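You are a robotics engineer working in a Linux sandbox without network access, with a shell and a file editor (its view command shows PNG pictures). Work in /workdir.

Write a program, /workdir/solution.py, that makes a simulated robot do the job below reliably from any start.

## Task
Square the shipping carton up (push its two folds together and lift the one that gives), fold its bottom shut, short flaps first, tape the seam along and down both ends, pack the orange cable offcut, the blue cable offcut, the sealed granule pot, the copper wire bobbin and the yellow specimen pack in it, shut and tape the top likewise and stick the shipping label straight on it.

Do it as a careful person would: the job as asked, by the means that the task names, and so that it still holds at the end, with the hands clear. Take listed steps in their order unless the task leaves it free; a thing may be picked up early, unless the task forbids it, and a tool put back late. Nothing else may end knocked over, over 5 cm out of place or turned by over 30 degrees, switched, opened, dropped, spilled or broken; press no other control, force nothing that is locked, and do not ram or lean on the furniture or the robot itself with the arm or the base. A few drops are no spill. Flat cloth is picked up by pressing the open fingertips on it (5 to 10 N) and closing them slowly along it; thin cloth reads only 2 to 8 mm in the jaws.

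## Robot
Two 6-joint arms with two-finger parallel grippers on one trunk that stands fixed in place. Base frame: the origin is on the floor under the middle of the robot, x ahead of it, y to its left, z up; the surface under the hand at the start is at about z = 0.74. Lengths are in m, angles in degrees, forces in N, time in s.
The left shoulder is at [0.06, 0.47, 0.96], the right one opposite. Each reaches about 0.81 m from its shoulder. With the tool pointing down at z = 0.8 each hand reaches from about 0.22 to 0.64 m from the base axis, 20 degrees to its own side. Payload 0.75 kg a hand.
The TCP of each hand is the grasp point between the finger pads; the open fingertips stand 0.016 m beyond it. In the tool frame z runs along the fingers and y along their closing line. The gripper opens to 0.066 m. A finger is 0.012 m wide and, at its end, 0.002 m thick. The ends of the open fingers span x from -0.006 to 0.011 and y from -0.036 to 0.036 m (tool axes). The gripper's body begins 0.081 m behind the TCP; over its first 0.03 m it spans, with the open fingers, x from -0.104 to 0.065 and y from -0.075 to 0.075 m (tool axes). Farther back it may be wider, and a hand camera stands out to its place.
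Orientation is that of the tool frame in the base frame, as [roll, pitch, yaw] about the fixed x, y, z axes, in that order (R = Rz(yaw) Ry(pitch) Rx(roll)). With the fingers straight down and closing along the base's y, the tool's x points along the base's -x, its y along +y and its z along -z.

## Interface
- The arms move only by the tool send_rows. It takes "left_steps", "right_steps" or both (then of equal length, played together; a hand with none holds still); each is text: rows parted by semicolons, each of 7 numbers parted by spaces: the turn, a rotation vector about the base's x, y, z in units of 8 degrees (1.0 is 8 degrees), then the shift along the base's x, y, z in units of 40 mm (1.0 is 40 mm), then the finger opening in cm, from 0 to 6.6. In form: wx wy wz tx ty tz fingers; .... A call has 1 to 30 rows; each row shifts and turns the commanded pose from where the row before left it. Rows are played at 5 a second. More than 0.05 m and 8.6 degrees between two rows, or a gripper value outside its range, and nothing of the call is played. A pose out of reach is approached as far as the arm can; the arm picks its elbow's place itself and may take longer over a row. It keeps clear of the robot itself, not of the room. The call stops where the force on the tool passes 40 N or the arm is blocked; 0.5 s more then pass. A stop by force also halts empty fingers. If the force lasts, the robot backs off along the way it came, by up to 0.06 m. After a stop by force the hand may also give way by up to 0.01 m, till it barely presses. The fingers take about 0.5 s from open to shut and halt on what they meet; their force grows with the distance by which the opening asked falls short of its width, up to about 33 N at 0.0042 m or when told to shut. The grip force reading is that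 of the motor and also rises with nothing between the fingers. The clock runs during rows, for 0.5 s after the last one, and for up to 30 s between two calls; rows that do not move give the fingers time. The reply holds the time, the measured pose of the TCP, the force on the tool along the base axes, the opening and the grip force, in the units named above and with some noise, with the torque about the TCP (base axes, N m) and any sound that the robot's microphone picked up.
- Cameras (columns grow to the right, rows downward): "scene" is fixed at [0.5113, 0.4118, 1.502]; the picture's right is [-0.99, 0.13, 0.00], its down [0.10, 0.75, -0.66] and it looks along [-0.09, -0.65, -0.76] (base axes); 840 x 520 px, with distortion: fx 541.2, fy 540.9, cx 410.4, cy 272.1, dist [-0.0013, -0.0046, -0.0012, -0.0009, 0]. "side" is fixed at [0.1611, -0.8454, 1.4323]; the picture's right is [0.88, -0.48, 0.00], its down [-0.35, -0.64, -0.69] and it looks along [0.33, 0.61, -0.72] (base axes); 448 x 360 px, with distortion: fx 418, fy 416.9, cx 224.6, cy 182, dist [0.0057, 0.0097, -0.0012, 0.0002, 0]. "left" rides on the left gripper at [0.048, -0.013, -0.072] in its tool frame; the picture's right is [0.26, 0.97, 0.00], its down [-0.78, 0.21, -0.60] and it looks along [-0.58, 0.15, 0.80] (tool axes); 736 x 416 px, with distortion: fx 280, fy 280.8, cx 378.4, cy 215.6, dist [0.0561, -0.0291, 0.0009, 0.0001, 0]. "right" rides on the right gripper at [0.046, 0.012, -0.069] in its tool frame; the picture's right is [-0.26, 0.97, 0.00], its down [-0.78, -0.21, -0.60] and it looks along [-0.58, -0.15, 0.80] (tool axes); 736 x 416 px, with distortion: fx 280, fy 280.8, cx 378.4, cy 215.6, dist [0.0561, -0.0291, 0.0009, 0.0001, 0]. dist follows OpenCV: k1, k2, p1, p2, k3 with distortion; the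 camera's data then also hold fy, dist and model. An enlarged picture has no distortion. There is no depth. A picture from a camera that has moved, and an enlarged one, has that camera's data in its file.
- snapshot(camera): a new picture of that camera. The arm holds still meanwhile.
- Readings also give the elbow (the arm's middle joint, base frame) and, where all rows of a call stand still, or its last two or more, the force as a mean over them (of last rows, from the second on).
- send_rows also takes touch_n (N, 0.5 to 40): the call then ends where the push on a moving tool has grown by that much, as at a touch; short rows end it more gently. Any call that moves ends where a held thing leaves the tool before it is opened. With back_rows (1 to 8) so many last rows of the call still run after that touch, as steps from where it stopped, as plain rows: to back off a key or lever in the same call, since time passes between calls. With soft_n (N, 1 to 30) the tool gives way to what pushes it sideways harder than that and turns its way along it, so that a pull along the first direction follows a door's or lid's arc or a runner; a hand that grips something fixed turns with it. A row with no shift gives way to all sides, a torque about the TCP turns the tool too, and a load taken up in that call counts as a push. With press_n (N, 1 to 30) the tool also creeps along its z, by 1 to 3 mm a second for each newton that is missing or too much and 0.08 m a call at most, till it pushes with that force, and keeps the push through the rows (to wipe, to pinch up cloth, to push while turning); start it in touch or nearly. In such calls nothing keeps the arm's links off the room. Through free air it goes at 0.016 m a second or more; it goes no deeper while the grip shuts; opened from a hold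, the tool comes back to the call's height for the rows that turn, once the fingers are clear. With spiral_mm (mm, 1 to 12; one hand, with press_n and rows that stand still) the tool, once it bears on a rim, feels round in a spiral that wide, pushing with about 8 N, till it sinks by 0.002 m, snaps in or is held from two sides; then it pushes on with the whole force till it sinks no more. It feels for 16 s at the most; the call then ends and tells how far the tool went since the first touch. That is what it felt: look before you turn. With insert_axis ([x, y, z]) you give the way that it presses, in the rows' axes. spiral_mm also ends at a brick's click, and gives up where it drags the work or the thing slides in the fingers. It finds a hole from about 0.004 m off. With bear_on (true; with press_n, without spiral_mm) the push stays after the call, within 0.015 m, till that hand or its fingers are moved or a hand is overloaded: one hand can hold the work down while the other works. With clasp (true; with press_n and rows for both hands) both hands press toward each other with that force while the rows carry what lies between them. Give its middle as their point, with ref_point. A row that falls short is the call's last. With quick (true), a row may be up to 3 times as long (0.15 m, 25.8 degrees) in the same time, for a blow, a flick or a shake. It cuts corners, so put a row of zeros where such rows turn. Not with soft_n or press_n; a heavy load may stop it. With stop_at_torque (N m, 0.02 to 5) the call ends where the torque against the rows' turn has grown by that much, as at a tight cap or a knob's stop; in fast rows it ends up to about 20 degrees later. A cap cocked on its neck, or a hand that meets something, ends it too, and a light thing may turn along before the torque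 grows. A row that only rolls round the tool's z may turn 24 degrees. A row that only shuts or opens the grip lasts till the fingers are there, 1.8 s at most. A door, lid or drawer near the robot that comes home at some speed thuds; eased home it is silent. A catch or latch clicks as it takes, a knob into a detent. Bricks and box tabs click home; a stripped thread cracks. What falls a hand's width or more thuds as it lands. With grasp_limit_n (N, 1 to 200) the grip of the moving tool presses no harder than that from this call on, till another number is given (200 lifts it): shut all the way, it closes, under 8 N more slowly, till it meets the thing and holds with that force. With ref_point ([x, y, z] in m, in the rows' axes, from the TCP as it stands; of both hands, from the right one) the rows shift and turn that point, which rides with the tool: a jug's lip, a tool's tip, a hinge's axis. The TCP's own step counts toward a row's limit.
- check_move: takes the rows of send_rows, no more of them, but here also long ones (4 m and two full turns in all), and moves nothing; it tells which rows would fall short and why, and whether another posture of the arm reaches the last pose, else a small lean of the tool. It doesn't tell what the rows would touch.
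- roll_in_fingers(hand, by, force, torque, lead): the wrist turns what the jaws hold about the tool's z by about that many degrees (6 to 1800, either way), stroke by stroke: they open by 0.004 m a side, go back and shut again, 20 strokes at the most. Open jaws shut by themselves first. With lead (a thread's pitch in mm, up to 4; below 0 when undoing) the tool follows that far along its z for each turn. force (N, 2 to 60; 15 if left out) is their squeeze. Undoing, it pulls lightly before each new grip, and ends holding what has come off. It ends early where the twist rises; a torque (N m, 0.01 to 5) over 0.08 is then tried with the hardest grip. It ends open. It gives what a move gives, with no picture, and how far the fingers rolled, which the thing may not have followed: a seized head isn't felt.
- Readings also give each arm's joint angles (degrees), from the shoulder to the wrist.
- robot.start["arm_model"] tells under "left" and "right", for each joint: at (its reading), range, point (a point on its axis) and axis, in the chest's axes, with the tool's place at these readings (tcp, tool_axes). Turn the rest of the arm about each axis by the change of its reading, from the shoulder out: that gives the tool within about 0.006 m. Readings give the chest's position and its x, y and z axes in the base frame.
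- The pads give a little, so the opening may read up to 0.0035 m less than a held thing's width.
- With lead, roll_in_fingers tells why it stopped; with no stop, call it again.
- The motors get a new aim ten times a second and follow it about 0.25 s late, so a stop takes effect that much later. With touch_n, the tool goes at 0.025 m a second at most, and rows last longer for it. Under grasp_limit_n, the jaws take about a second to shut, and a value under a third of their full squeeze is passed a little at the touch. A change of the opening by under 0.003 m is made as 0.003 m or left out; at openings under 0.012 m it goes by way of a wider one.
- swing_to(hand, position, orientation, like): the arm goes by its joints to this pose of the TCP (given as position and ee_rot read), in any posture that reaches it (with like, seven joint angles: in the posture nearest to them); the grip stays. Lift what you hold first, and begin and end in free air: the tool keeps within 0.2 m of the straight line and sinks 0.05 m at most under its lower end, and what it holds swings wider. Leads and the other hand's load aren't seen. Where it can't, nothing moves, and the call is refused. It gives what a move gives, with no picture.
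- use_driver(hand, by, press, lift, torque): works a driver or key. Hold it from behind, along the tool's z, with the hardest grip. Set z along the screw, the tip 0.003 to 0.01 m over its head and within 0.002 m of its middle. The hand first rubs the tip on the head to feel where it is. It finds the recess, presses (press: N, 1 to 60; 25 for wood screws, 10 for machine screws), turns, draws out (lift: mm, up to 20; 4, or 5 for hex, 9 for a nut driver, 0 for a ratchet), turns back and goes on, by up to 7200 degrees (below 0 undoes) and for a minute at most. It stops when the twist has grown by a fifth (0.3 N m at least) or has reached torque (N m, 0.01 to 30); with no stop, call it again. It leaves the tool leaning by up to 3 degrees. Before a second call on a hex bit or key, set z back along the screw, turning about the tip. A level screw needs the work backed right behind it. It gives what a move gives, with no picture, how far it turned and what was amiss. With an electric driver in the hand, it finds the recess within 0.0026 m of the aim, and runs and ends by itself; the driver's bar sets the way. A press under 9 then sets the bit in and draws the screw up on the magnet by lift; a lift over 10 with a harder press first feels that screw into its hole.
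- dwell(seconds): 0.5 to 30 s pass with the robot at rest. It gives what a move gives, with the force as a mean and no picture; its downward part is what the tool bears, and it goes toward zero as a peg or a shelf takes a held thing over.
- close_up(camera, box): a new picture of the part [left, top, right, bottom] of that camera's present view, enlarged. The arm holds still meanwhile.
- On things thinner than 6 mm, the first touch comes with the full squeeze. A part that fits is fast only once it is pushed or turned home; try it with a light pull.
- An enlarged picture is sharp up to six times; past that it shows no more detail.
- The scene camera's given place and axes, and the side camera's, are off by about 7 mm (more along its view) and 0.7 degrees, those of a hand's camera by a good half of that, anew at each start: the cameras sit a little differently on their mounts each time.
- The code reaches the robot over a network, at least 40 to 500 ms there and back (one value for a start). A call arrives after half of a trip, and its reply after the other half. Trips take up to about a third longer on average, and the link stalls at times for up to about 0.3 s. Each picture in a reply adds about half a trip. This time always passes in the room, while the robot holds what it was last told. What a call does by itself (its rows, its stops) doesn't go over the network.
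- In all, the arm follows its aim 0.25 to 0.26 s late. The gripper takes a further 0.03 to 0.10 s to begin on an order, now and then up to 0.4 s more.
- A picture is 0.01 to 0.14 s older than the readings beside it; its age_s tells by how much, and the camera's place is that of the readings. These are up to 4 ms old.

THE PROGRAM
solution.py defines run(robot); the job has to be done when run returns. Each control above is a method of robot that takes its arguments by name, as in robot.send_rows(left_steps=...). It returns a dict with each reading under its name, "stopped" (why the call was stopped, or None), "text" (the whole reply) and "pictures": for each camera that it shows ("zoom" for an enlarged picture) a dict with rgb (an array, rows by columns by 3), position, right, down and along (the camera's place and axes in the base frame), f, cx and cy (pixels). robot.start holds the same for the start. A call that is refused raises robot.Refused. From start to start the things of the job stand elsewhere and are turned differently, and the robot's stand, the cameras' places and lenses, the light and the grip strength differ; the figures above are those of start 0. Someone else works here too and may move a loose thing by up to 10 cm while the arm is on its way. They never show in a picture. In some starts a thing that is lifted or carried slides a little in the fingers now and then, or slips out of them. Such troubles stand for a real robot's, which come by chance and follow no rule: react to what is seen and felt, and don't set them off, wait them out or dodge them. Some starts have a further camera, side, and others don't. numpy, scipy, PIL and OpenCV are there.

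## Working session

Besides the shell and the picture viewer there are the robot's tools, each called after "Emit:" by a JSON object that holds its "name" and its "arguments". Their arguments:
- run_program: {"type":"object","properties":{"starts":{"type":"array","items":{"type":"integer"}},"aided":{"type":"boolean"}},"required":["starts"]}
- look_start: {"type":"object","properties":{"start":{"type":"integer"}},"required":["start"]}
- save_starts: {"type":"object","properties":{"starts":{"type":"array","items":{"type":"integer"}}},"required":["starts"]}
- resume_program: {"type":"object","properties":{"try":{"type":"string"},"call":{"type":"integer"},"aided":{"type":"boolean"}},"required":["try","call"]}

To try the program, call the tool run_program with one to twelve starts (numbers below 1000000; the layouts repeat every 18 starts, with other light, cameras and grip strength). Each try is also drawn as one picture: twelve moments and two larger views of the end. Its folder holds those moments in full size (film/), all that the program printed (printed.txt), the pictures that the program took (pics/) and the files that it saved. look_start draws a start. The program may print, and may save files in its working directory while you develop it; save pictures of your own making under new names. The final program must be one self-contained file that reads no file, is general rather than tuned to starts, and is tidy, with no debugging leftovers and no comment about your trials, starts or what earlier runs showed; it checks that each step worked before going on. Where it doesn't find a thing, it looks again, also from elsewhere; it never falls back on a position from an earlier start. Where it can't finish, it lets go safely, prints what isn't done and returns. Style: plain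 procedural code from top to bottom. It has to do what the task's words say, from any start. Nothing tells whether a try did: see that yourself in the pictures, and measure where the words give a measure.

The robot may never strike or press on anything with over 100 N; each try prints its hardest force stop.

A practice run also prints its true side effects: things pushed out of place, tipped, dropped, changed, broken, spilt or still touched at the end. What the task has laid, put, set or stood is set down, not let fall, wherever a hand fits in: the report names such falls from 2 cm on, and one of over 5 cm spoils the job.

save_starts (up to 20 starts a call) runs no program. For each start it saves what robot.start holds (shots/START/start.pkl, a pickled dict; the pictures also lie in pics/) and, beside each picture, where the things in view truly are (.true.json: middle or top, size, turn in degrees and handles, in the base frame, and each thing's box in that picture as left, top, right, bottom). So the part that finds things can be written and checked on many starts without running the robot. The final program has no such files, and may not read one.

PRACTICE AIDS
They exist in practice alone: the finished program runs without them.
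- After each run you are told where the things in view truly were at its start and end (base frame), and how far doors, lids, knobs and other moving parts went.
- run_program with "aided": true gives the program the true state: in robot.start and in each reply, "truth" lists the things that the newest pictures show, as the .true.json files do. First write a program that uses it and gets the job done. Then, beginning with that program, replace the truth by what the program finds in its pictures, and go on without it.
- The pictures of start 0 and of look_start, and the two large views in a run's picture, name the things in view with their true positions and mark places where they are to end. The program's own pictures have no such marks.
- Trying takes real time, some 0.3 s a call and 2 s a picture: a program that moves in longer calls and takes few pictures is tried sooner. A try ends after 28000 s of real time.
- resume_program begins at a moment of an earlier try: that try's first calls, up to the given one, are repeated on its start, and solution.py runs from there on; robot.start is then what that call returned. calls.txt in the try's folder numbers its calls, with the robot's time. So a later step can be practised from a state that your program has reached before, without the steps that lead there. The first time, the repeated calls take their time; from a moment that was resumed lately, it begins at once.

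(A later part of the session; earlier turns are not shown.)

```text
truly, at the start (base frame, m): shipping carton middle [0.439, -0.29, 0.742], turned -89.0 degrees; orange cable offcut middle [0.369, 0.113, 0.754], turned -89.0 degrees; shipping carton inside top [0.395, -0.291, 0.828], turned -89.0 degrees; blue cable offcut middle [0.449, -0.012, 0.752], turned -10.0 degrees; sealed granule pot middle [0.495, 0.064, 0.76], turned 109.0 degrees; copper wire bobbin middle [0.409, -0.092, 0.758], turned 73.0 degrees; yellow specimen pack middle [0.644, 0.076, 0.754], turned 4.0 degrees; shipping label middle [0.599, -0.072, 0.815], turned -92.0 degrees; shipping carton left wall middle [0.439, -0.255, 0.749], turned to 2.0 degrees (shut 90.0, open 0.0); shipping carton left bottom flap middle [0.349, -0.256, 0.749], turned to 0.0 degrees (shut 90.0, open 0.0); shipping carton front bottom flap middle [0.345, -0.291, 0.742], turned to 0.0 degrees (shut 90.0, open 0.0); spindle tube middle [0.55, 0.7, 0.788], turned -90.0 degrees; shipping carton left top flap middle [0.529, -0.254, 0.749], turned to 0.0 degrees (shut 90.0, open 0.0); shipping carton front top flap middle [0.533, -0.289, 0.742], turned to 0.0 degrees (shut 90.0, open 0.0); shipping carton back wall middle [0.441, -0.46, 0.752], turned to 178.0 degrees (shut 90.0, open 0.0); drum stave middle [0.511, 0.783, 0.792], turned 180.0 degrees
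truly, at the end (base frame, m): shipping carton middle [0.447, -0.1, 0.792], turned -49.0 degrees; orange cable offcut middle [0.407, -0.109, 0.761], turned -49.0 degrees; shipping carton inside top [0.381, -0.156, 0.748], turned -49.0 degrees; blue cable offcut middle [0.333, -0.174, 0.759], turned -49.0 degrees; sealed granule pot middle [0.392, -0.163, 0.763], turned 1.0 degrees; copper wire bobbin middle [0.388, -0.167, 0.801], turned -34.0 degrees; yellow specimen pack middle [0.338, -0.106, 0.761], turned 42.0 degrees; shipping label middle [0.393, -0.109, 0.845], turned -143.0 degrees; shipping carton right top flap middle [0.432, -0.216, 0.838], turned to 91.7 degrees (shut 90.0, open 0.0); red tape gun middle [0.528, -0.72, 0.769], turned 22.0 degrees; shipping carton back top flap middle [0.348, -0.185, 0.843], turned to 89.9 degrees (shut 90.0, open 0.0)
truly, parts that move: shipping carton left wall turns from 90 (shut) to 0 (open) degrees: 2 at the start, 2 to 135 on the way, 89.7 at the end; shipping carton left bottom flap turns from 90 (shut) to 0 (open) degrees: 0 at the start, -27.9 to 144.5 on the way, 89.7 at the end; shipping carton front bottom flap turns from 90 (shut) to 0 (open) degrees: 0 at the start, -1.2 to 90.3 on the way, 90 at the end; shipping carton left top flap turns from 90 (shut) to 0 (open) degrees: 0 at the start, -26.7 to 137.1 on the way, 90.1 at the end; shipping carton front top flap turns from 90 (shut) to 0 (open) degrees: 0 at the start, -0.9 to 90.4 on the way, 90.3 at the end; shipping carton back wall turns from 90 (shut) to 0 (open) degrees: 178 at the start, 45 to 178 on the way, 90.3 at the end; shipping carton back bottom flap turns from 90 (shut) to 0 (open) degrees: 0 at the start, -1.1 to 90.3 on the way, 90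 at the end; shipping carton right bottom flap turns from 90 (shut) to 0 (open) degrees: -0 at the start, -35 to 148.3 on the way, 89.7 at the end

start 9: the program ran to its end; ended at 354 s after 156 calls; force stops 1, the hardest at 40 N; side effects: none; picture: runs/089_start9/film.png
truly, at the start (base frame, m): shipping carton middle [0.42, -0.266, 0.742], turned -82.0 degrees; orange cable offcut middle [0.316, -0.094, 0.754], turned 11.0 degrees; shipping carton inside top [0.376, -0.272, 0.828], turned -82.0 degrees; blue cable offcut middle [0.381, 0.009, 0.752], turned -168.0 degrees; sealed granule pot middle [0.254, 0.07, 0.76], turned 144.0 degrees; copper wire bobbin middle [0.339, 0.16, 0.758], turned -112.0 degrees; yellow specimen pack middle [0.46, 0.145, 0.754], turned -30.0 degrees; shipping label middle [0.531, -0.001, 0.815], turned -116.0 degrees; label feeder middle [0.555, -0.012, 0.777], turned -116.0 degrees; shipping carton left bottom flap middle [0.326, -0.243, 0.749], turned to 0.0 degrees (shut 90.0, open 0.0); shipping carton front bottom flap middle [0.327, -0.279, 0.742], turned to 0.0 degrees (shut 90.0, open 0.0); shipping carton left wall middle [0.416, -0.231, 0.749], turned to 2.0 degrees (shut 90.0, open 0.0); shipping carton left top flap middle [0.505, -0.219, 0.749], turned to 0.0 degrees (shut 90.0, open 0.0); shipping carton front top flap middle [0.513, -0.254, 0.742], turned to 0.0 degrees (shut 90.0, open 0.0); shipping carton back bottom flap middle [0.35, -0.447, 0.752], turned to 0.0 degrees (shut 90.0, open 0.0); shipping carton back wall middle [0.443, -0.435, 0.752], turned to 178.0 degrees (shut 90.0, open 0.0)
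truly, at the end (base frame, m): shipping carton middle [0.342, -0.25, 0.742], turned -97.0 degrees; orange cable offcut middle [0.484, 0.257, 0.754], turned 13.0 degrees; shipping carton inside top [0.298, -0.245, 0.828], turned -97.0 degrees; blue cable offcut middle [0.363, 0.298, 0.752], turned -172.0 degrees; sealed granule pot middle [0.254, 0.07, 0.76], turned 144.0 degrees; copper wire bobbin middle [0.339, 0.16, 0.758], turned -112.0 degrees; yellow specimen pack middle [0.46, 0.145, 0.754], turned -30.0 degrees; shipping label middle [0.531, -0.001, 0.815], turned -116.0 degrees; shipping carton right wall middle [0.328, -0.372, 0.829], turned to 89.9 degrees (shut 90.0, open 0.0); shipping carton right bottom flap middle [0.238, -0.361, 0.828], turned to -0.1 degrees (shut 90.0, open 0.0); shipping carton right top flap middle [0.417, -0.382, 0.828], turned to 0.3 degrees (shut 90.0, open 0.0); shipping carton back wall middle [0.342, -0.251, 0.915], turned to 90.1 degrees (shut 90.0, open 0.0); shipping carton back bottom flap middle [0.249, -0.239, 0.914], turned to 1.4 degrees (shut 90.0, open 0.0); shipping carton back top flap middle [0.435, -0.262, 0.916], turned to -0.2 degrees (shut 90.0, open 0.0); red tape gun middle [0.433, -0.669, 0.769], turned -19.0 degrees
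truly, parts that move: shipping carton left bottom flap turns from 90 (shut) to 0 (open) degrees: 0 at the start, -1.3 to 0 on the way, -1.2 at the end; shipping carton front bottom flap turns from 90 (shut) to 0 (open) degrees: 0 at the start, 0 to 1.3 on the way, 1.1 at the end; shipping carton left wall turns from 90 (shut) to 0 (open) degrees: 2 at the start, 2 to 135 on the way, 89.9 at the end; shipping carton left top flap turns from 90 (shut) to 0 (open) degrees: 0 at the start, 0 to 0 on the way, 0 at the end; shipping carton front top flap turns from 90 (shut) to 0 (open) degrees: 0 at the start, 0 to 0.3 on the way, 0.3 at the end; shipping carton back bottom flap turns from 90 (shut) to 0 (open) degrees: 0 at the start, 0 to 1.5 on the way, 1.4 at the end; shipping carton back wall turns from 90 (shut) to 0 (open) degrees: 178 at the start, 45 to 178 on the way, 90.1 at the end; shipping carton right bottom flap turns from 90 (shut) to 0 (open) degrees: -0 at the start, -0.2 to -0 on the way, -0.1 at the end

start 10: the program ran to its end; ended at 153 s after 85 calls; force stops 0; side effects: none; picture: runs/089_start10/film.png
truly, at the start (base frame, m): orange cable offcut middle [0.301, 0.115, 0.754], turned -6.0 degrees; shipping carton inside top [0.237, -0.125, 0.828], turned -70.0 degrees; blue cable offcut middle [0.282, 0.196, 0.752], turned -2.0 degrees; sealed granule pot middle [0.409, 0.287, 0.76], turned -14.0 degrees; copper wire bobbin middle [0.368, 0.366, 0.758], turned 136.0 degrees; yellow specimen pack middle [0.59, 0.231, 0.754], turned 167.0 degrees; shipping label middle [0.436, 0.139, 0.815], turned -85.0 degrees; shipping carton left wall middle [0.267, -0.077, 0.749], turned to 2.0 degrees (shut 90.0, open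 0.0); label feeder middle [0.462, 0.142, 0.777], turned -85.0 degrees; shipping carton left top flap middle [0.351, -0.046, 0.749], turned to 0.0 degrees (shut 90.0, open 0.0); shipping carton left bottom flap middle [0.183, -0.108, 0.749], turned to 0.0 degrees (shut 90.0, open 0.0); shipping carton front top flap middle [0.367, -0.078, 0.742], turned to 0.0 degrees (shut 90.0, open 0.0); shipping carton front bottom flap middle [0.191, -0.142, 0.742], turned to 0.0 degrees (shut 90.0, open 0.0); shipping carton back wall middle [0.337, -0.269, 0.752], turned to 178.0 degrees (shut 90.0, open 0.0); shipping carton back top flap middle [0.426, -0.237, 0.752], turned to 0.0 degrees (shut 90.0, open 0.0); shipping carton back bottom flap middle [0.249, -0.302, 0.752], turned to 0.0 degrees (shut 90.0, open 0.0)
truly, at the end (base frame, m): shipping carton middle [0.379, -0.133, 0.742], turned -95.0 degrees; orange cable offcut middle [0.301, 0.115, 0.754], turned -6.0 degrees; shipping carton inside top [0.334, -0.129, 0.829], turned -95.0 degrees; blue cable offcut middle [0.282, 0.196, 0.752], turned -2.0 degrees; sealed granule pot middle [0.409, 0.287, 0.76], turned -14.0 degrees; copper wire bobbin middle [0.368, 0.366, 0.758], turned 136.0 degrees; yellow specimen pack middle [0.59, 0.231, 0.754], turned 167.0 degrees; shipping label middle [0.436, 0.139, 0.815], turned -85.0 degrees; red tape gun middle [0.429, -0.516, 0.769], turned -17.0 degrees; label feeder middle [0.462, 0.142, 0.777], turned -85.0 degrees; shipping carton right bottom flap middle [0.27, -0.329, 0.745], turned to -0.1 degrees (shut 90.0, open 0.0); shipping carton right wall middle [0.36, -0.338, 0.745], turned to 2.0 degrees (shut 90.0, open 0.0); shipping carton back bottom flap middle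 [0.269, -0.294, 0.751], turned to 0.4 degrees (shut 90.0, open 0.0); shipping carton back wall middle [0.363, -0.303, 0.752], turned to 178.0 degrees (shut 90.0, open 0.0); shipping carton right top flap middle [0.449, -0.346, 0.745], turned to -0.0 degrees (shut 90.0, open 0.0); shipping carton back top flap middle [0.456, -0.311, 0.751], turned to 0.4 degrees (shut 90.0, open 0.0)
truly, parts that move: shipping carton left wall turns from 90 (shut) to 0 (open) degrees: 2 at the start, 2 to 2 on the way, 2 at the end; shipping carton left top flap turns from 90 (shut) to 0 (open) degrees: 0 at the start, 0 to 0.4 on the way, 0.2 at the end; shipping carton left bottom flap turns from 90 (shut) to 0 (open) degrees: 0 at the start, 0 to 0 on the way, 0 at the end; shipping carton front top flap turns from 90 (shut) to 0 (open) degrees: 0 at the start, 0 to 0.1 on the way, 0.1 at the end; shipping carton front bottom flap turns from 90 (shut) to 0 (open) degrees: 0 at the start, 0 to 0.1 on the way, 0.1 at the end; shipping carton back wall turns from 90 (shut) to 0 (open) degrees: 178 at the start, 178 to 178 on the way, 178 at the end; shipping carton back top flap turns from 90 (shut) to 0 (open) degrees: 0 at the start, 0 to 0.4 on the way, 0.4 at the end; shipping carton back bottom flap turns from 90 (shut) to 0 (open) degrees: 0 at the start, 0 to 0.6 on the way, 0.4 at the end

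start 11: the program ran to its end; ended at 628 s after 259 calls; force stops 1, the hardest at 40 N; side effects: none; picture: runs/089_start11/film.png
truly, at the start (base frame, m): shipping carton middle [0.416, -0.225, 0.742], turned -86.0 degrees; orange cable offcut middle [0.327, -0.038, 0.754], turned 175.0 degrees; shipping carton inside top [0.372, -0.228, 0.828], turned -86.0 degrees; blue cable offcut middle [0.324, 0.02, 0.752], turned -4.0 degrees; sealed granule pot middle [0.553, 0.209, 0.76], turned 15.0 degrees; copper wire bobbin middle [0.291, 0.143, 0.758], turned -104.0 degrees; yellow specimen pack middle [0.388, 0.102, 0.754], turned 77.0 degrees; shipping label middle [0.502, 0.06, 0.815], turned -113.0 degrees; label feeder middle [0.526, 0.05, 0.777], turned -113.0 degrees; shipping carton left wall middle [0.414, -0.19, 0.749], turned to 2.0 degrees (shut 90.0, open 0.0); shipping carton left bottom flap middle [0.324, -0.197, 0.749], turned to 0.0 degrees (shut 90.0, open 0.0); shipping carton front bottom flap middle [0.323, -0.232, 0.742], turned to 0.0 degrees (shut 90.0, open 0.0); shipping carton back wall middle [0.429, -0.394, 0.752], turned to 178.0 degrees (shut 90.0, open 0.0); shipping carton left top flap middle [0.503, -0.183, 0.749], turned to 0.0 degrees (shut 90.0, open 0.0); shipping carton front top flap middle [0.51, -0.218, 0.742], turned to 0.0 degrees (shut 90.0, open 0.0); shipping carton back bottom flap middle [0.335, -0.402, 0.752], turned to 0.0 degrees (shut 90.0, open 0.0)
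truly, at the end (base frame, m): shipping carton middle [0.272, -0.302, 0.876], turned -88.0 degrees; orange cable offcut middle [0.376, 0.257, 0.754], turned 176.0 degrees; shipping carton inside top [0.359, -0.3, 0.921], turned -88.0 degrees; blue cable offcut middle [0.376, 0.309, 0.752], turned -3.0 degrees; sealed granule pot middle [0.553, 0.209, 0.76], turned 15.0 degrees; copper wire bobbin middle [0.291, 0.143, 0.758], turned -104.0 degrees; yellow specimen pack middle [0.388, 0.102, 0.754], turned 77.0 degrees; shipping label middle [0.502, 0.06, 0.815], turned -113.0 degrees; shipping carton right bottom flap middle [0.362, -0.38, 0.923], turned to 90.0 degrees (shut 90.0, open 0.0); shipping carton right wall middle [0.362, -0.423, 0.876], turned to 88.8 degrees (shut 90.0, open 0.0); shipping carton front bottom flap middle [0.315, -0.301, 0.927], turned to 90.2 degrees (shut 90.0, open 0.0); shipping carton back bottom flap middle [0.402, -0.302, 0.927], turned to 90.2 degrees (shut 90.0, open 0.0); shipping carton right top flap middle [0.362, -0.423, 0.787], turned to 0.0 degrees (shut 90.0, open 0.0); shipping carton back wall middle [0.446, -0.301, 0.876], turned to 91.2 degrees (shut 90.0, open 0.0); red tape gun middle [0.435, -0.656, 0.769], turned 28.0 degrees; shipping carton left bottom flap middle [0.356, -0.223, 0.923], turned to 90.0 degrees (shut 90.0, open 0.0)
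truly, parts that move: shipping carton left wall turns from 90 (shut) to 0 (open) degrees: 2 at the start, 2 to 135 on the way, 88.8 at the end; shipping carton left bottom flap turns from 90 (shut) to 0 (open) degrees: 0 at the start, -27.4 to 145.2 on the way, 90 at the end; shipping carton front bottom flap turns from 90 (shut) to 0 (open) degrees: 0 at the start, 0 to 90.3 on the way, 90.2 at the end; shipping carton back wall turns from 90 (shut) to 0 (open) degrees: 178 at the start, 45 to 178 on the way, 91.2 at the end; shipping carton left top flap turns from 90 (shut) to 0 (open) degrees: 0 at the start, 0 to 0 on the way, -0 at the end; shipping carton front top flap turns from 90 (shut) to 0 (open) degrees: 0 at the start, -4 to 0.2 on the way, 0.2 at the end; shipping carton back bottom flap turns from 90 (shut) to 0 (open) degrees: 0 at the start, 0 to 90.3 on the way, 90.2 at the end; shipping carton right bottom flap turns from 90 (shut) to 0 (open) degrees: -0 at the start, -34.2 to 147.8 on the way, 90 at the end

start 12: the program ran to its end; ended at 252 s after 110 calls; force stops 2, the hardest at 40 N; side effects: none; picture: runs/089_start12/film.png
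truly, at the start (base frame, m): shipping carton middle [0.41, -0.072, 0.742], turned -80.0 degrees; orange cable offcut middle [0.327, 0.117, 0.754], turned 1.0 degrees; shipping carton inside top [0.366, -0.079, 0.828], turned -80.0 degrees; blue cable offcut middle [0.312, 0.172, 0.752], turned -3.0 degrees; sealed granule pot middle [0.27, 0.345, 0.76], turned 177.0 degrees; copper wire bobbin middle [0.368, 0.313, 0.758], turned 9.0 degrees; yellow specimen pack middle [0.452, 0.335, 0.754], turned 7.0 degrees; shipping label middle [0.462, 0.169, 0.815], turned -96.0 degrees; shipping carton left bottom flap middle [0.316, -0.052, 0.749], turned to 0.0 degrees (shut 90.0, open 0.0); shipping carton left wall middle [0.404, -0.037, 0.749], turned to 2.0 degrees (shut 90.0, open 0.0); shipping carton front bottom flap middle [0.318, -0.088, 0.742], turned to 0.0 degrees (shut 90.0, open 0.0); label feeder middle [0.488, 0.167, 0.777], turned -96.0 degrees; shipping carton left top flap middle [0.493, -0.022, 0.749], turned to 0.0 degrees (shut 90.0, open 0.0); shipping carton front top flap middle [0.503, -0.056, 0.742], turned to 0.0 degrees (shut 90.0, open 0.0); shipping carton back bottom flap middle [0.346, -0.255, 0.752], turned to 0.0 degrees (shut 90.0, open 0.0); shipping carton back wall middle [0.438, -0.239, 0.752], turned to 178.0 degrees (shut 90.0, open 0.0)
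truly, at the end (base frame, m): shipping carton middle [0.342, -0.112, 0.742], turned -89.0 degrees; orange cable offcut middle [0.37, 0.431, 0.754], turned 1.0 degrees; shipping carton inside top [0.297, -0.113, 0.828], turned -89.0 degrees; blue cable offcut middle [0.312, 0.172, 0.752], turned -3.0 degrees; sealed granule pot middle [0.27, 0.345, 0.76], turned 177.0 degrees; copper wire bobbin middle [0.368, 0.313, 0.758], turned 9.0 degrees; yellow specimen pack middle [0.452, 0.335, 0.754], turned 7.0 degrees; shipping label middle [0.462, 0.169, 0.815], turned -96.0 degrees; shipping carton left bottom flap middle [0.249, 0.007, 0.829], turned to -0.0 degrees (shut 90.0, open 0.0); shipping carton left wall middle [0.339, 0.009, 0.829], turned to 89.8 degrees (shut 90.0, open 0.0); shipping carton right bottom flap middle [0.255, -0.236, 0.828], turned to 0.0 degrees (shut 90.0, open 0.0); red tape gun middle [0.5, -0.496, 0.769], turned -1.0 degrees; label feeder middle [0.488, 0.167, 0.777], turned -96.0 degrees; shipping carton right wall middle [0.345, -0.234, 0.829], turned to 89.8 degrees (shut 90.0, open 0.0); shipping carton left top flap middle [0.429, 0.012, 0.829], turned to -0.0 degrees (shut 90.0, open 0.0); shipping carton right top flap middle [0.435, -0.232, 0.828], turned to 0.0 degrees (shut 90.0, open 0.0)
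truly, parts that move: shipping carton left bottom flap turns from 90 (shut) to 0 (open) degrees: 0 at the start, 0 to 0 on the way, -0 at the end; shipping carton left wall turns from 90 (shut) to 0 (open) degrees: 2 at the start, 2 to 135 on the way, 89.8 at the end; shipping carton front bottom flap turns from 90 (shut) to 0 (open) degrees: 0 at the start, 0 to 0.5 on the way, 0.4 at the end; shipping carton left top flap turns from 90 (shut) to 0 (open) degrees: 0 at the start, 0 to 0 on the way, -0 at the end; shipping carton front top flap turns from 90 (shut) to 0 (open) degrees: 0 at the start, 0 to 0.2 on the way, 0.2 at the end; shipping carton back bottom flap turns from 90 (shut) to 0 (open) degrees: 0 at the start, 0 to 0 on the way, 0 at the end; shipping carton back wall turns from 90 (shut) to 0 (open) degrees: 178 at the start, 45 to 178 on the way, 90.2 at the end; shipping carton back top flap turns from 90 (shut) to 0 (open) degrees: 0 at the start, 0 to 0 on the way, 0 at the end

start 14: the program ran to its end; ended at 1467 s after 640 calls; force stops 0; side effects: none; picture: runs/089_start14/film.png
truly, at the start (base frame, m): shipping carton middle [0.44, -0.215, 0.742], turned -90.0 degrees; orange cable offcut middle [0.375, -0.04, 0.754], turned 0.0 degrees; shipping carton inside top [0.395, -0.215, 0.828], turned -90.0 degrees; blue cable offcut middle [0.375, 0.02, 0.752], turned 0.0 degrees; sealed granule pot middle [0.378, 0.122, 0.76], turned 159.0 degrees; copper wire bobbin middle [0.504, 0.208, 0.758], turned 161.0 degrees; yellow specimen pack middle [0.51, 0.115, 0.754], turned -90.0 degrees; shipping label middle [0.56, 0.0, 0.815], turned -90.0 degrees; shipping carton front bottom flap middle [0.346, -0.215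, 0.742], turned to 0.0 degrees (shut 90.0, open 0.0); shipping carton left bottom flap middle [0.35, -0.18, 0.749], turned to 0.0 degrees (shut 90.0, open 0.0); shipping carton back bottom flap middle [0.346, -0.385, 0.752], turned to 0.0 degrees (shut 90.0, open 0.0); shipping carton left wall middle [0.44, -0.18, 0.749], turned to 2.0 degrees (shut 90.0, open 0.0); shipping carton back wall middle [0.44, -0.385, 0.752], turned to 178.0 degrees (shut 90.0, open 0.0); shipping carton right bottom flap middle [0.35, -0.42, 0.745], turned to -0.0 degrees (shut 90.0, open 0.0); shipping carton right wall middle [0.44, -0.42, 0.745], turned to 2.0 degrees (shut 90.0, open 0.0); shipping carton front top flap middle [0.534, -0.215, 0.742], turned to 0.0 degrees (shut 90.0, open 0.0)
truly, at the end (base frame, m): shipping carton middle [0.433, -0.103, 0.792], turned -49.0 degrees; orange cable offcut middle [0.39, -0.112, 0.761], turned -48.0 degrees; shipping carton inside top [0.367, -0.159, 0.748], turned -49.0 degrees; blue cable offcut middle [0.315, -0.173, 0.759], turned -51.0 degrees; sealed granule pot middle [0.37, -0.165, 0.763], turned 137.0 degrees; copper wire bobbin middle [0.375, -0.165, 0.801], turned 139.0 degrees; yellow specimen pack middle [0.325, -0.107, 0.761], turned 41.0 degrees; shipping label middle [0.381, -0.113, 0.845], turned -142.0 degrees; red tape gun middle [0.46, -0.637, 0.769], turned 12.0 degrees; shipping carton right top flap middle [0.419, -0.22, 0.838], turned to 91.4 degrees (shut 90.0, open 0.0); shipping carton back top flap middle [0.335, -0.19, 0.843], turned to 90.0 degrees (shut 90.0, open 0.0); shipping carton back wall middle [0.303, -0.218, 0.792], turned to 90.9 degrees (shut 90.0, open 0.0)
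truly, parts that move: shipping carton front bottom flap turns from 90 (shut) to 0 (open) degrees: 0 at the start, 0 to 90.3 on the way, 90 at the end; shipping carton left bottom flap turns from 90 (shut) to 0 (open) degrees: 0 at the start, -27.3 to 144.8 on the way, 89.7 at the end; shipping carton back bottom flap turns from 90 (shut) to 0 (open) degrees: 0 at the start, 0 to 90.3 on the way, 90 at the end; shipping carton left wall turns from 90 (shut) to 0 (open) degrees: 2 at the start, 2 to 135 on the way, 89.1 at the end; shipping carton back wall turns from 90 (shut) to 0 (open) degrees: 178 at the start, 45 to 178 on the way, 90.9 at the end; shipping carton right bottom flap turns from 90 (shut) to 0 (open) degrees: -0 at the start, -35.9 to 148.1 on the way, 89.7 at the end; shipping carton right wall turns from 90 (shut) to 0 (open) degrees: 2 at the start, 2 to 135 on the way, 89.1 at the end; shipping carton front top flap turns from 90 (shut) to 0 (open) degrees: 0 at the start, -3.5 to 90.4 on the way, 90.3 at the end

start 15: the program ran to its end; ended at 1608 s after 668 calls; force stops 3, the hardest at 43 N; side effects: none; picture: runs/089_start15/film.png
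truly, at the start (base frame, m): shipping carton middle [0.36, -0.29, 0.742], turned -74.0 degrees; orange cable offcut middle [0.427, -0.047, 0.754], turned 128.0 degrees; shipping carton inside top [0.317, -0.302, 0.828], turned -74.0 degrees; blue cable offcut middle [0.447, 0.18, 0.752], turned 139.0 degrees; sealed granule pot middle [0.41, 0.07, 0.76], turned -81.0 degrees; copper wire bobbin middle [0.314, 0.13, 0.758], turned 86.0 degrees; yellow specimen pack middle [0.528, 0.076, 0.754], turned -81.0 degrees; shipping label middle [0.604, -0.094, 0.815], turned -70.0 degrees; shipping carton back wall middle [0.408, -0.453, 0.752], turned to 178.0 degrees (shut 90.0, open 0.0); shipping carton left wall middle [0.35, -0.256, 0.749], turned to 2.0 degrees (shut 90.0, open 0.0); shipping carton front bottom flap middle [0.27, -0.316, 0.742], turned to 0.0 degrees (shut 90.0, open 0.0); shipping carton back bottom flap middle [0.318, -0.479, 0.752], turned to 0.0 degrees (shut 90.0, open 0.0); shipping carton left bottom flap middle [0.263, -0.281, 0.749], turned to 0.0 degrees (shut 90.0, open 0.0); shipping carton front top flap middle [0.45, -0.263, 0.742], turned to 0.0 degrees (shut 90.0, open 0.0); shipping carton left top flap middle [0.436, -0.231, 0.749], turned to 0.0 degrees (shut 90.0, open 0.0); shipping carton back top flap middle [0.498, -0.426, 0.752], turned to 0.0 degrees (shut 90.0, open 0.0)
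truly, at the end (base frame, m): shipping carton middle [0.427, -0.101, 0.792], turned -49.0 degrees; shipping carton inside top [0.361, -0.158, 0.748], turned -49.0 degrees; blue cable offcut middle [0.311, -0.179, 0.759], turned -47.0 degrees; sealed granule pot middle [0.367, -0.166, 0.763], turned 166.0 degrees; copper wire bobbin middle [0.367, -0.165, 0.801], turned -26.0 degrees; yellow specimen pack middle [0.313, -0.109, 0.761], turned 42.0 degrees; shipping label middle [0.604, -0.094, 0.815], turned -70.0 degrees; shipping carton back top flap middle [0.33, -0.188, 0.843], turned to 90.5 degrees (shut 90.0, open 0.0); shipping carton right top flap middle [0.413, -0.219, 0.835], turned to 95.0 degrees (shut 90.0, open 0.0); shipping carton back wall middle [0.297, -0.217, 0.792], turned to 90.8 degrees (shut 90.0, open 0.0)
truly, parts that move: shipping carton back wall turns from 90 (shut) to 0 (open) degrees: 178 at the start, 45 to 178 on the way, 90.8 at the end; shipping carton left wall turns from 90 (shut) to 0 (open) degrees: 2 at the start, 2 to 135 on the way, 89.2 at the end; shipping carton front bottom flap turns from 90 (shut) to 0 (open) degrees: 0 at the start, 0 to 90.3 on the way, 90 at the end; shipping carton back bottom flap turns from 90 (shut) to 0 (open) degrees: 0 at the start, 0 to 90.4 on the way, 90 at the end; shipping carton left bottom flap turns from 90 (shut) to 0 (open) degrees: 0 at the start, -28.6 to 144.4 on the way, 89.7 at the end; shipping carton front top flap turns from 90 (shut) to 0 (open) degrees: 0 at the start, -6.4 to 90.3 on the way, 90.3 at the end; shipping carton left top flap turns from 90 (shut) to 0 (open) degrees: 0 at the start, -25.4 to 137 on the way, 93 at the end; shipping carton back top flap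 turns from 90 (shut) to 0 (open) degrees: 0 at the start, 0 to 90.7 on the way, 90.5 at the end

start 16: the program ran to its end; ended at 1293 s after 571 calls; force stops 0; side effects: none; picture: runs/089_start16/film.png
truly, at the start (base frame, m): shipping carton middle [0.44, -0.218, 0.742], turned -87.0 degrees; orange cable offcut middle [0.407, -0.047, 0.754], turned -12.0 degrees; shipping carton inside top [0.395, -0.22, 0.828], turned -87.0 degrees; blue cable offcut middle [0.409, 0.024, 0.752], turned 2.0 degrees; sealed granule pot middle [0.503, 0.194, 0.76], turned 69.0 degrees; copper wire bobbin middle [0.434, 0.096, 0.758], turned -79.0 degrees; yellow specimen pack middle [0.318, 0.114, 0.754], turned -62.0 degrees; shipping label middle [0.571, 0.021, 0.815], turned -56.0 degrees; shipping carton left bottom flap middle [0.348, -0.187, 0.749], turned to 0.0 degrees (shut 90.0, open 0.0); shipping carton front bottom flap middle [0.346, -0.223, 0.742], turned to 0.0 degrees (shut 90.0, open 0.0); shipping carton left wall middle [0.438, -0.183, 0.749], turned to 2.0 degrees (shut 90.0, open 0.0); shipping carton back bottom flap middle [0.353, -0.392, 0.752], turned to 0.0 degrees (shut 90.0, open 0.0); shipping carton back wall middle [0.447, -0.388, 0.752], turned to 178.0 degrees (shut 90.0, open 0.0); shipping carton right bottom flap middle [0.359, -0.427, 0.745], turned to -0.0 degrees (shut 90.0, open 0.0); shipping carton left top flap middle [0.528, -0.179, 0.749], turned to 0.0 degrees (shut 90.0, open 0.0); shipping carton front top flap middle [0.533, -0.214, 0.742], turned to 0.0 degrees (shut 90.0, open 0.0)
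truly, at the end (base frame, m): shipping carton middle [0.426, -0.102, 0.792], turned -50.0 degrees; orange cable offcut middle [0.383, -0.109, 0.761], turned -49.0 degrees; shipping carton inside top [0.359, -0.158, 0.748], turned -50.0 degrees; blue cable offcut middle [0.308, -0.178, 0.759], turned -48.0 degrees; sealed granule pot middle [0.364, -0.166, 0.763], turned -40.0 degrees; copper wire bobbin middle [0.367, -0.165, 0.801], turned 170.0 degrees; yellow specimen pack middle [0.315, -0.109, 0.761], turned -139.0 degrees; shipping label middle [0.571, 0.021, 0.815], turned -56.0 degrees; shipping carton right top flap middle [0.41, -0.22, 0.838], turned to 91.9 degrees (shut 90.0, open 0.0); shipping carton back top flap middle [0.328, -0.189, 0.843], turned to 90.3 degrees (shut 90.0, open 0.0); shipping carton back wall middle [0.295, -0.216, 0.792], turned to 91.3 degrees (shut 90.0, open 0.0)
truly, parts that move: shipping carton left bottom flap turns from 90 (shut) to 0 (open) degrees: 0 at the start, -27.3 to 144.6 on the way, 89.7 at the end; shipping carton front bottom flap turns from 90 (shut) to 0 (open) degrees: 0 at the start, -0.1 to 90.3 on the way, 90 at the end; shipping carton left wall turns from 90 (shut) to 0 (open) degrees: 2 at the start, 2 to 135 on the way, 88.7 at the end; shipping carton back bottom flap turns from 90 (shut) to 0 (open) degrees: 0 at the start, 0 to 90.4 on the way, 90 at the end; shipping carton back wall turns from 90 (shut) to 0 (open) degrees: 178 at the start, 45 to 178 on the way, 91.3 at the end; shipping carton right bottom flap turns from 90 (shut) to 0 (open) degrees: -0 at the start, -34.1 to 148.1 on the way, 89.7 at the end; shipping carton left top flap turns from 90 (shut) to 0 (open) degrees: 0 at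 the start, -26 to 137 on the way, 90.5 at the end; shipping carton front top flap turns from 90 (shut) to 0 (open) degrees: 0 at the start, -2 to 90.3 on the way, 90.3 at the end

start 17: the program ran to its end; ended at 227 s after 79 calls; force stops 1, the hardest at 40 N; side effects: none; picture: runs/089_start17/film.png
truly, at the start (base frame, m): shipping carton middle [0.369, -0.126, 0.742], turned -79.0 degrees; orange cable offcut middle [0.389, 0.077, 0.754], turned -3.0 degrees; shipping carton inside top [0.325, -0.135, 0.828], turned -79.0 degrees; blue cable offcut middle [0.464, 0.33, 0.752], turned 93.0 degrees; sealed granule pot middle [0.389, 0.289, 0.76], turned -93.0 degrees; copper wire bobbin middle [0.39, 0.17, 0.758], turned -122.0 degrees; yellow specimen pack middle [0.638, 0.244, 0.754], turned -143.0 degrees; shipping label middle [0.56, 0.08, 0.815], turned -98.0 degrees; shipping carton left wall middle [0.362, -0.092, 0.749], turned to 2.0 degrees (shut 90.0, open 0.0); shipping carton left bottom flap middle [0.274, -0.109, 0.749], turned to 0.0 degrees (shut 90.0, open 0.0); shipping carton front bottom flap middle [0.277, -0.145, 0.742], turned to 0.0 degrees (shut 90.0, open 0.0); shipping carton left top flap middle [0.45, -0.074, 0.749], turned to 0.0 degrees (shut 90.0, open 0.0); shipping carton front top flap middle [0.461, -0.107, 0.742], turned to 0.0 degrees (shut 90.0, open 0.0); label feeder middle [0.586, 0.077, 0.777], turned -98.0 degrees; shipping carton back wall middle [0.402, -0.292, 0.752], turned to 178.0 degrees (shut 90.0, open 0.0); shipping carton back bottom flap middle [0.311, -0.311, 0.752], turned to 0.0 degrees (shut 90.0, open 0.0)
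truly, at the end (base frame, m): shipping carton middle [0.336, -0.187, 0.742], turned -87.0 degrees; orange cable offcut middle [0.389, 0.077, 0.754], turned -3.0 degrees; shipping carton inside top [0.291, -0.189, 0.828], turned -87.0 degrees; blue cable offcut middle [0.464, 0.33, 0.752], turned 93.0 degrees; sealed granule pot middle [0.389, 0.289, 0.76], turned -93.0 degrees; copper wire bobbin middle [0.39, 0.17, 0.758], turned -122.0 degrees; yellow specimen pack middle [0.638, 0.244, 0.754], turned -143.0 degrees; shipping label middle [0.56, 0.08, 0.815], turned -98.0 degrees; shipping carton right bottom flap middle [0.253, -0.315, 0.828], turned to 0.0 degrees (shut 90.0, open 0.0); shipping carton right wall middle [0.342, -0.31, 0.829], turned to 89.0 degrees (shut 90.0, open 0.0); shipping carton right top flap middle [0.432, -0.305, 0.828], turned to 0.0 degrees (shut 90.0, open 0.0); shipping carton back bottom flap middle [0.242, -0.194, 0.915], turned to 0.1 degrees (shut 90.0, open 0.0); shipping carton back wall middle [0.336, -0.189, 0.915], turned to 91.0 degrees (shut 90.0, open 0.0); red tape gun middle [0.532, -0.513, 0.769], turned 14.0 degrees; shipping carton back top flap middle [0.43, -0.184, 0.915], turned to 0.0 degrees (shut 90.0, open 0.0)
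truly, parts that move: shipping carton left wall turns from 90 (shut) to 0 (open) degrees: 2 at the start, 2 to 135 on the way, 89 at the end; shipping carton left bottom flap turns from 90 (shut) to 0 (open) degrees: 0 at the start, 0 to 0 on the way, -0 at the end; shipping carton front bottom flap turns from 90 (shut) to 0 (open) degrees: 0 at the start, 0 to 0.1 on the way, 0.1 at the end; shipping carton left top flap turns from 90 (shut) to 0 (open) degrees: 0 at the start, 0 to 0 on the way, -0 at the end; shipping carton front top flap turns from 90 (shut) to 0 (open) degrees: 0 at the start, 0 to 0.3 on the way, 0.2 at the end; shipping carton back wall turns from 90 (shut) to 0 (open) degrees: 178 at the start, 45 to 178 on the way, 91 at the end; shipping carton back bottom flap turns from 90 (shut) to 0 (open) degrees: 0 at the start, 0 to 0.1 on the way, 0.1 at the end; shipping carton right bottom flap turns from 90 (shut) to 0 (open) degrees: -0 at the start, -0 to -0 on the way, 0 at the end
```

```bash
cd /workdir; for s in 3 4 9 10 11 12 17; do echo "== $s"; grep -v "^   T\|MARK" runs/089_start$s/log.txt | tail -7 | cut -c1-200; done
```

```text
== 3
FAILED survey 58 the copper wire bobbin was not found
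== 4
goal [  0.32  -0.3  -96.  ]
  FLAT 323 -299 -94.3 true 321 -297 -94.0
goal [  0.32  -0.3  -96.  ]
  FLAT 324 -294 -94.3 true 321 -295 -94.0
  BOX 148 lying 340 -190 -94 1 0 0 0 0 agree 0.34
  STOP 155 carry ['stand_bottom_up:1308'] stopped in row 1 (left hand): F passed its limit at 40 N (the readings are from after the 
FAILED stood 167 the carton was not found
== 9
  FLAT 430 -349 -82.3 true 432 -350 -82.0
  FLAT 321 -358 -93.5 true 322 -359 -93.0
goal [  0.32  -0.36 -96.  ]
  FLAT 321 -356 -93.7 true 321 -356 -94.0
  BOX 134 lying 326 -250 -94 0 0 0 0 0 agree 0.33
  STOP 141 carry ['stand_bottom_up:1308'] stopped in row 1 (left hand): F passed its limit at 40 N (the readings are from after the 
FAILED stood 153 the carton was not found
== 10
  FLAT 364 -216 -94.7 true 369 -215 -95.0
  FLAT 367 -224 -96.3 true 372 -224 -96.0
  FLAT 366 -216 -95.6 true 370 -215 -96.0
  FLAT 366 -221 -95.6 true 370 -220 -96.0
  FLAT 368 -217 -95.3 true 374 -216 -95.0
  FLAT 365 -221 -95.2 true 371 -220 -95.0
FAILED opened 82 the flat carton could not be drawn to where both hands reach it
== 11
  BOX 236 bottom up 344 -296 -89 0 89 90 92 88 agree 0.62
  STOP 246 carry ['stand_upright:1361'] stopped in row 6 (left hand): the arm was blocked (hand on something outside); the command
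  STOP 247 carry ['stand_upright:1361'] stopped in row 7 (left hand): F passed its limit at 40 N (the readings are from after the 
  BOX 252 upright 356 -298 -88 0 0 4 3 1 agree 0.80
  NO TAPE 254 left
  NO TAPE 256 right
FAILED upright 256 the carton does not stand on its taped bottom
== 12
goal [  0.335  -0.22  -90.   ]
  FLAT 427 -157 -80.7 true 425 -156 -80.0
  FLAT 333 -219 -89.5 true 331 -219 -90.0
  STOP 76 open_flat ['square_up:1768'] stopped in row 5 (left hand): F passed its limit at 40 N (the readings are from after the 
  BOX 88 lying 335 -115 -89 3 1 2 0 0 agree 0.80
  STOP 95 carry ['stand_bottom_up:1308'] stopped in row 1 (left hand): F passed its limit at 40 N (the readings are from after the 
FAILED stood 107 the carton was not found
== 17
  edge 0.254 leaflet None
goal [  0.335  -0.3   -90.   ]
  FLAT 383 -210 -78.6 true 385 -209 -79.0
  FLAT 339 -292 -87.1 true 341 -292 -87.0
  BOX 59 lying 338 -188 -87 0 1 0 0 0 agree 0.39
  STOP 65 carry ['stand_bottom_up:1308'] stopped in row 1 (left hand): F passed its limit at 40 N (the readings are from after the 
FAILED stood 76 the carton was not found
```

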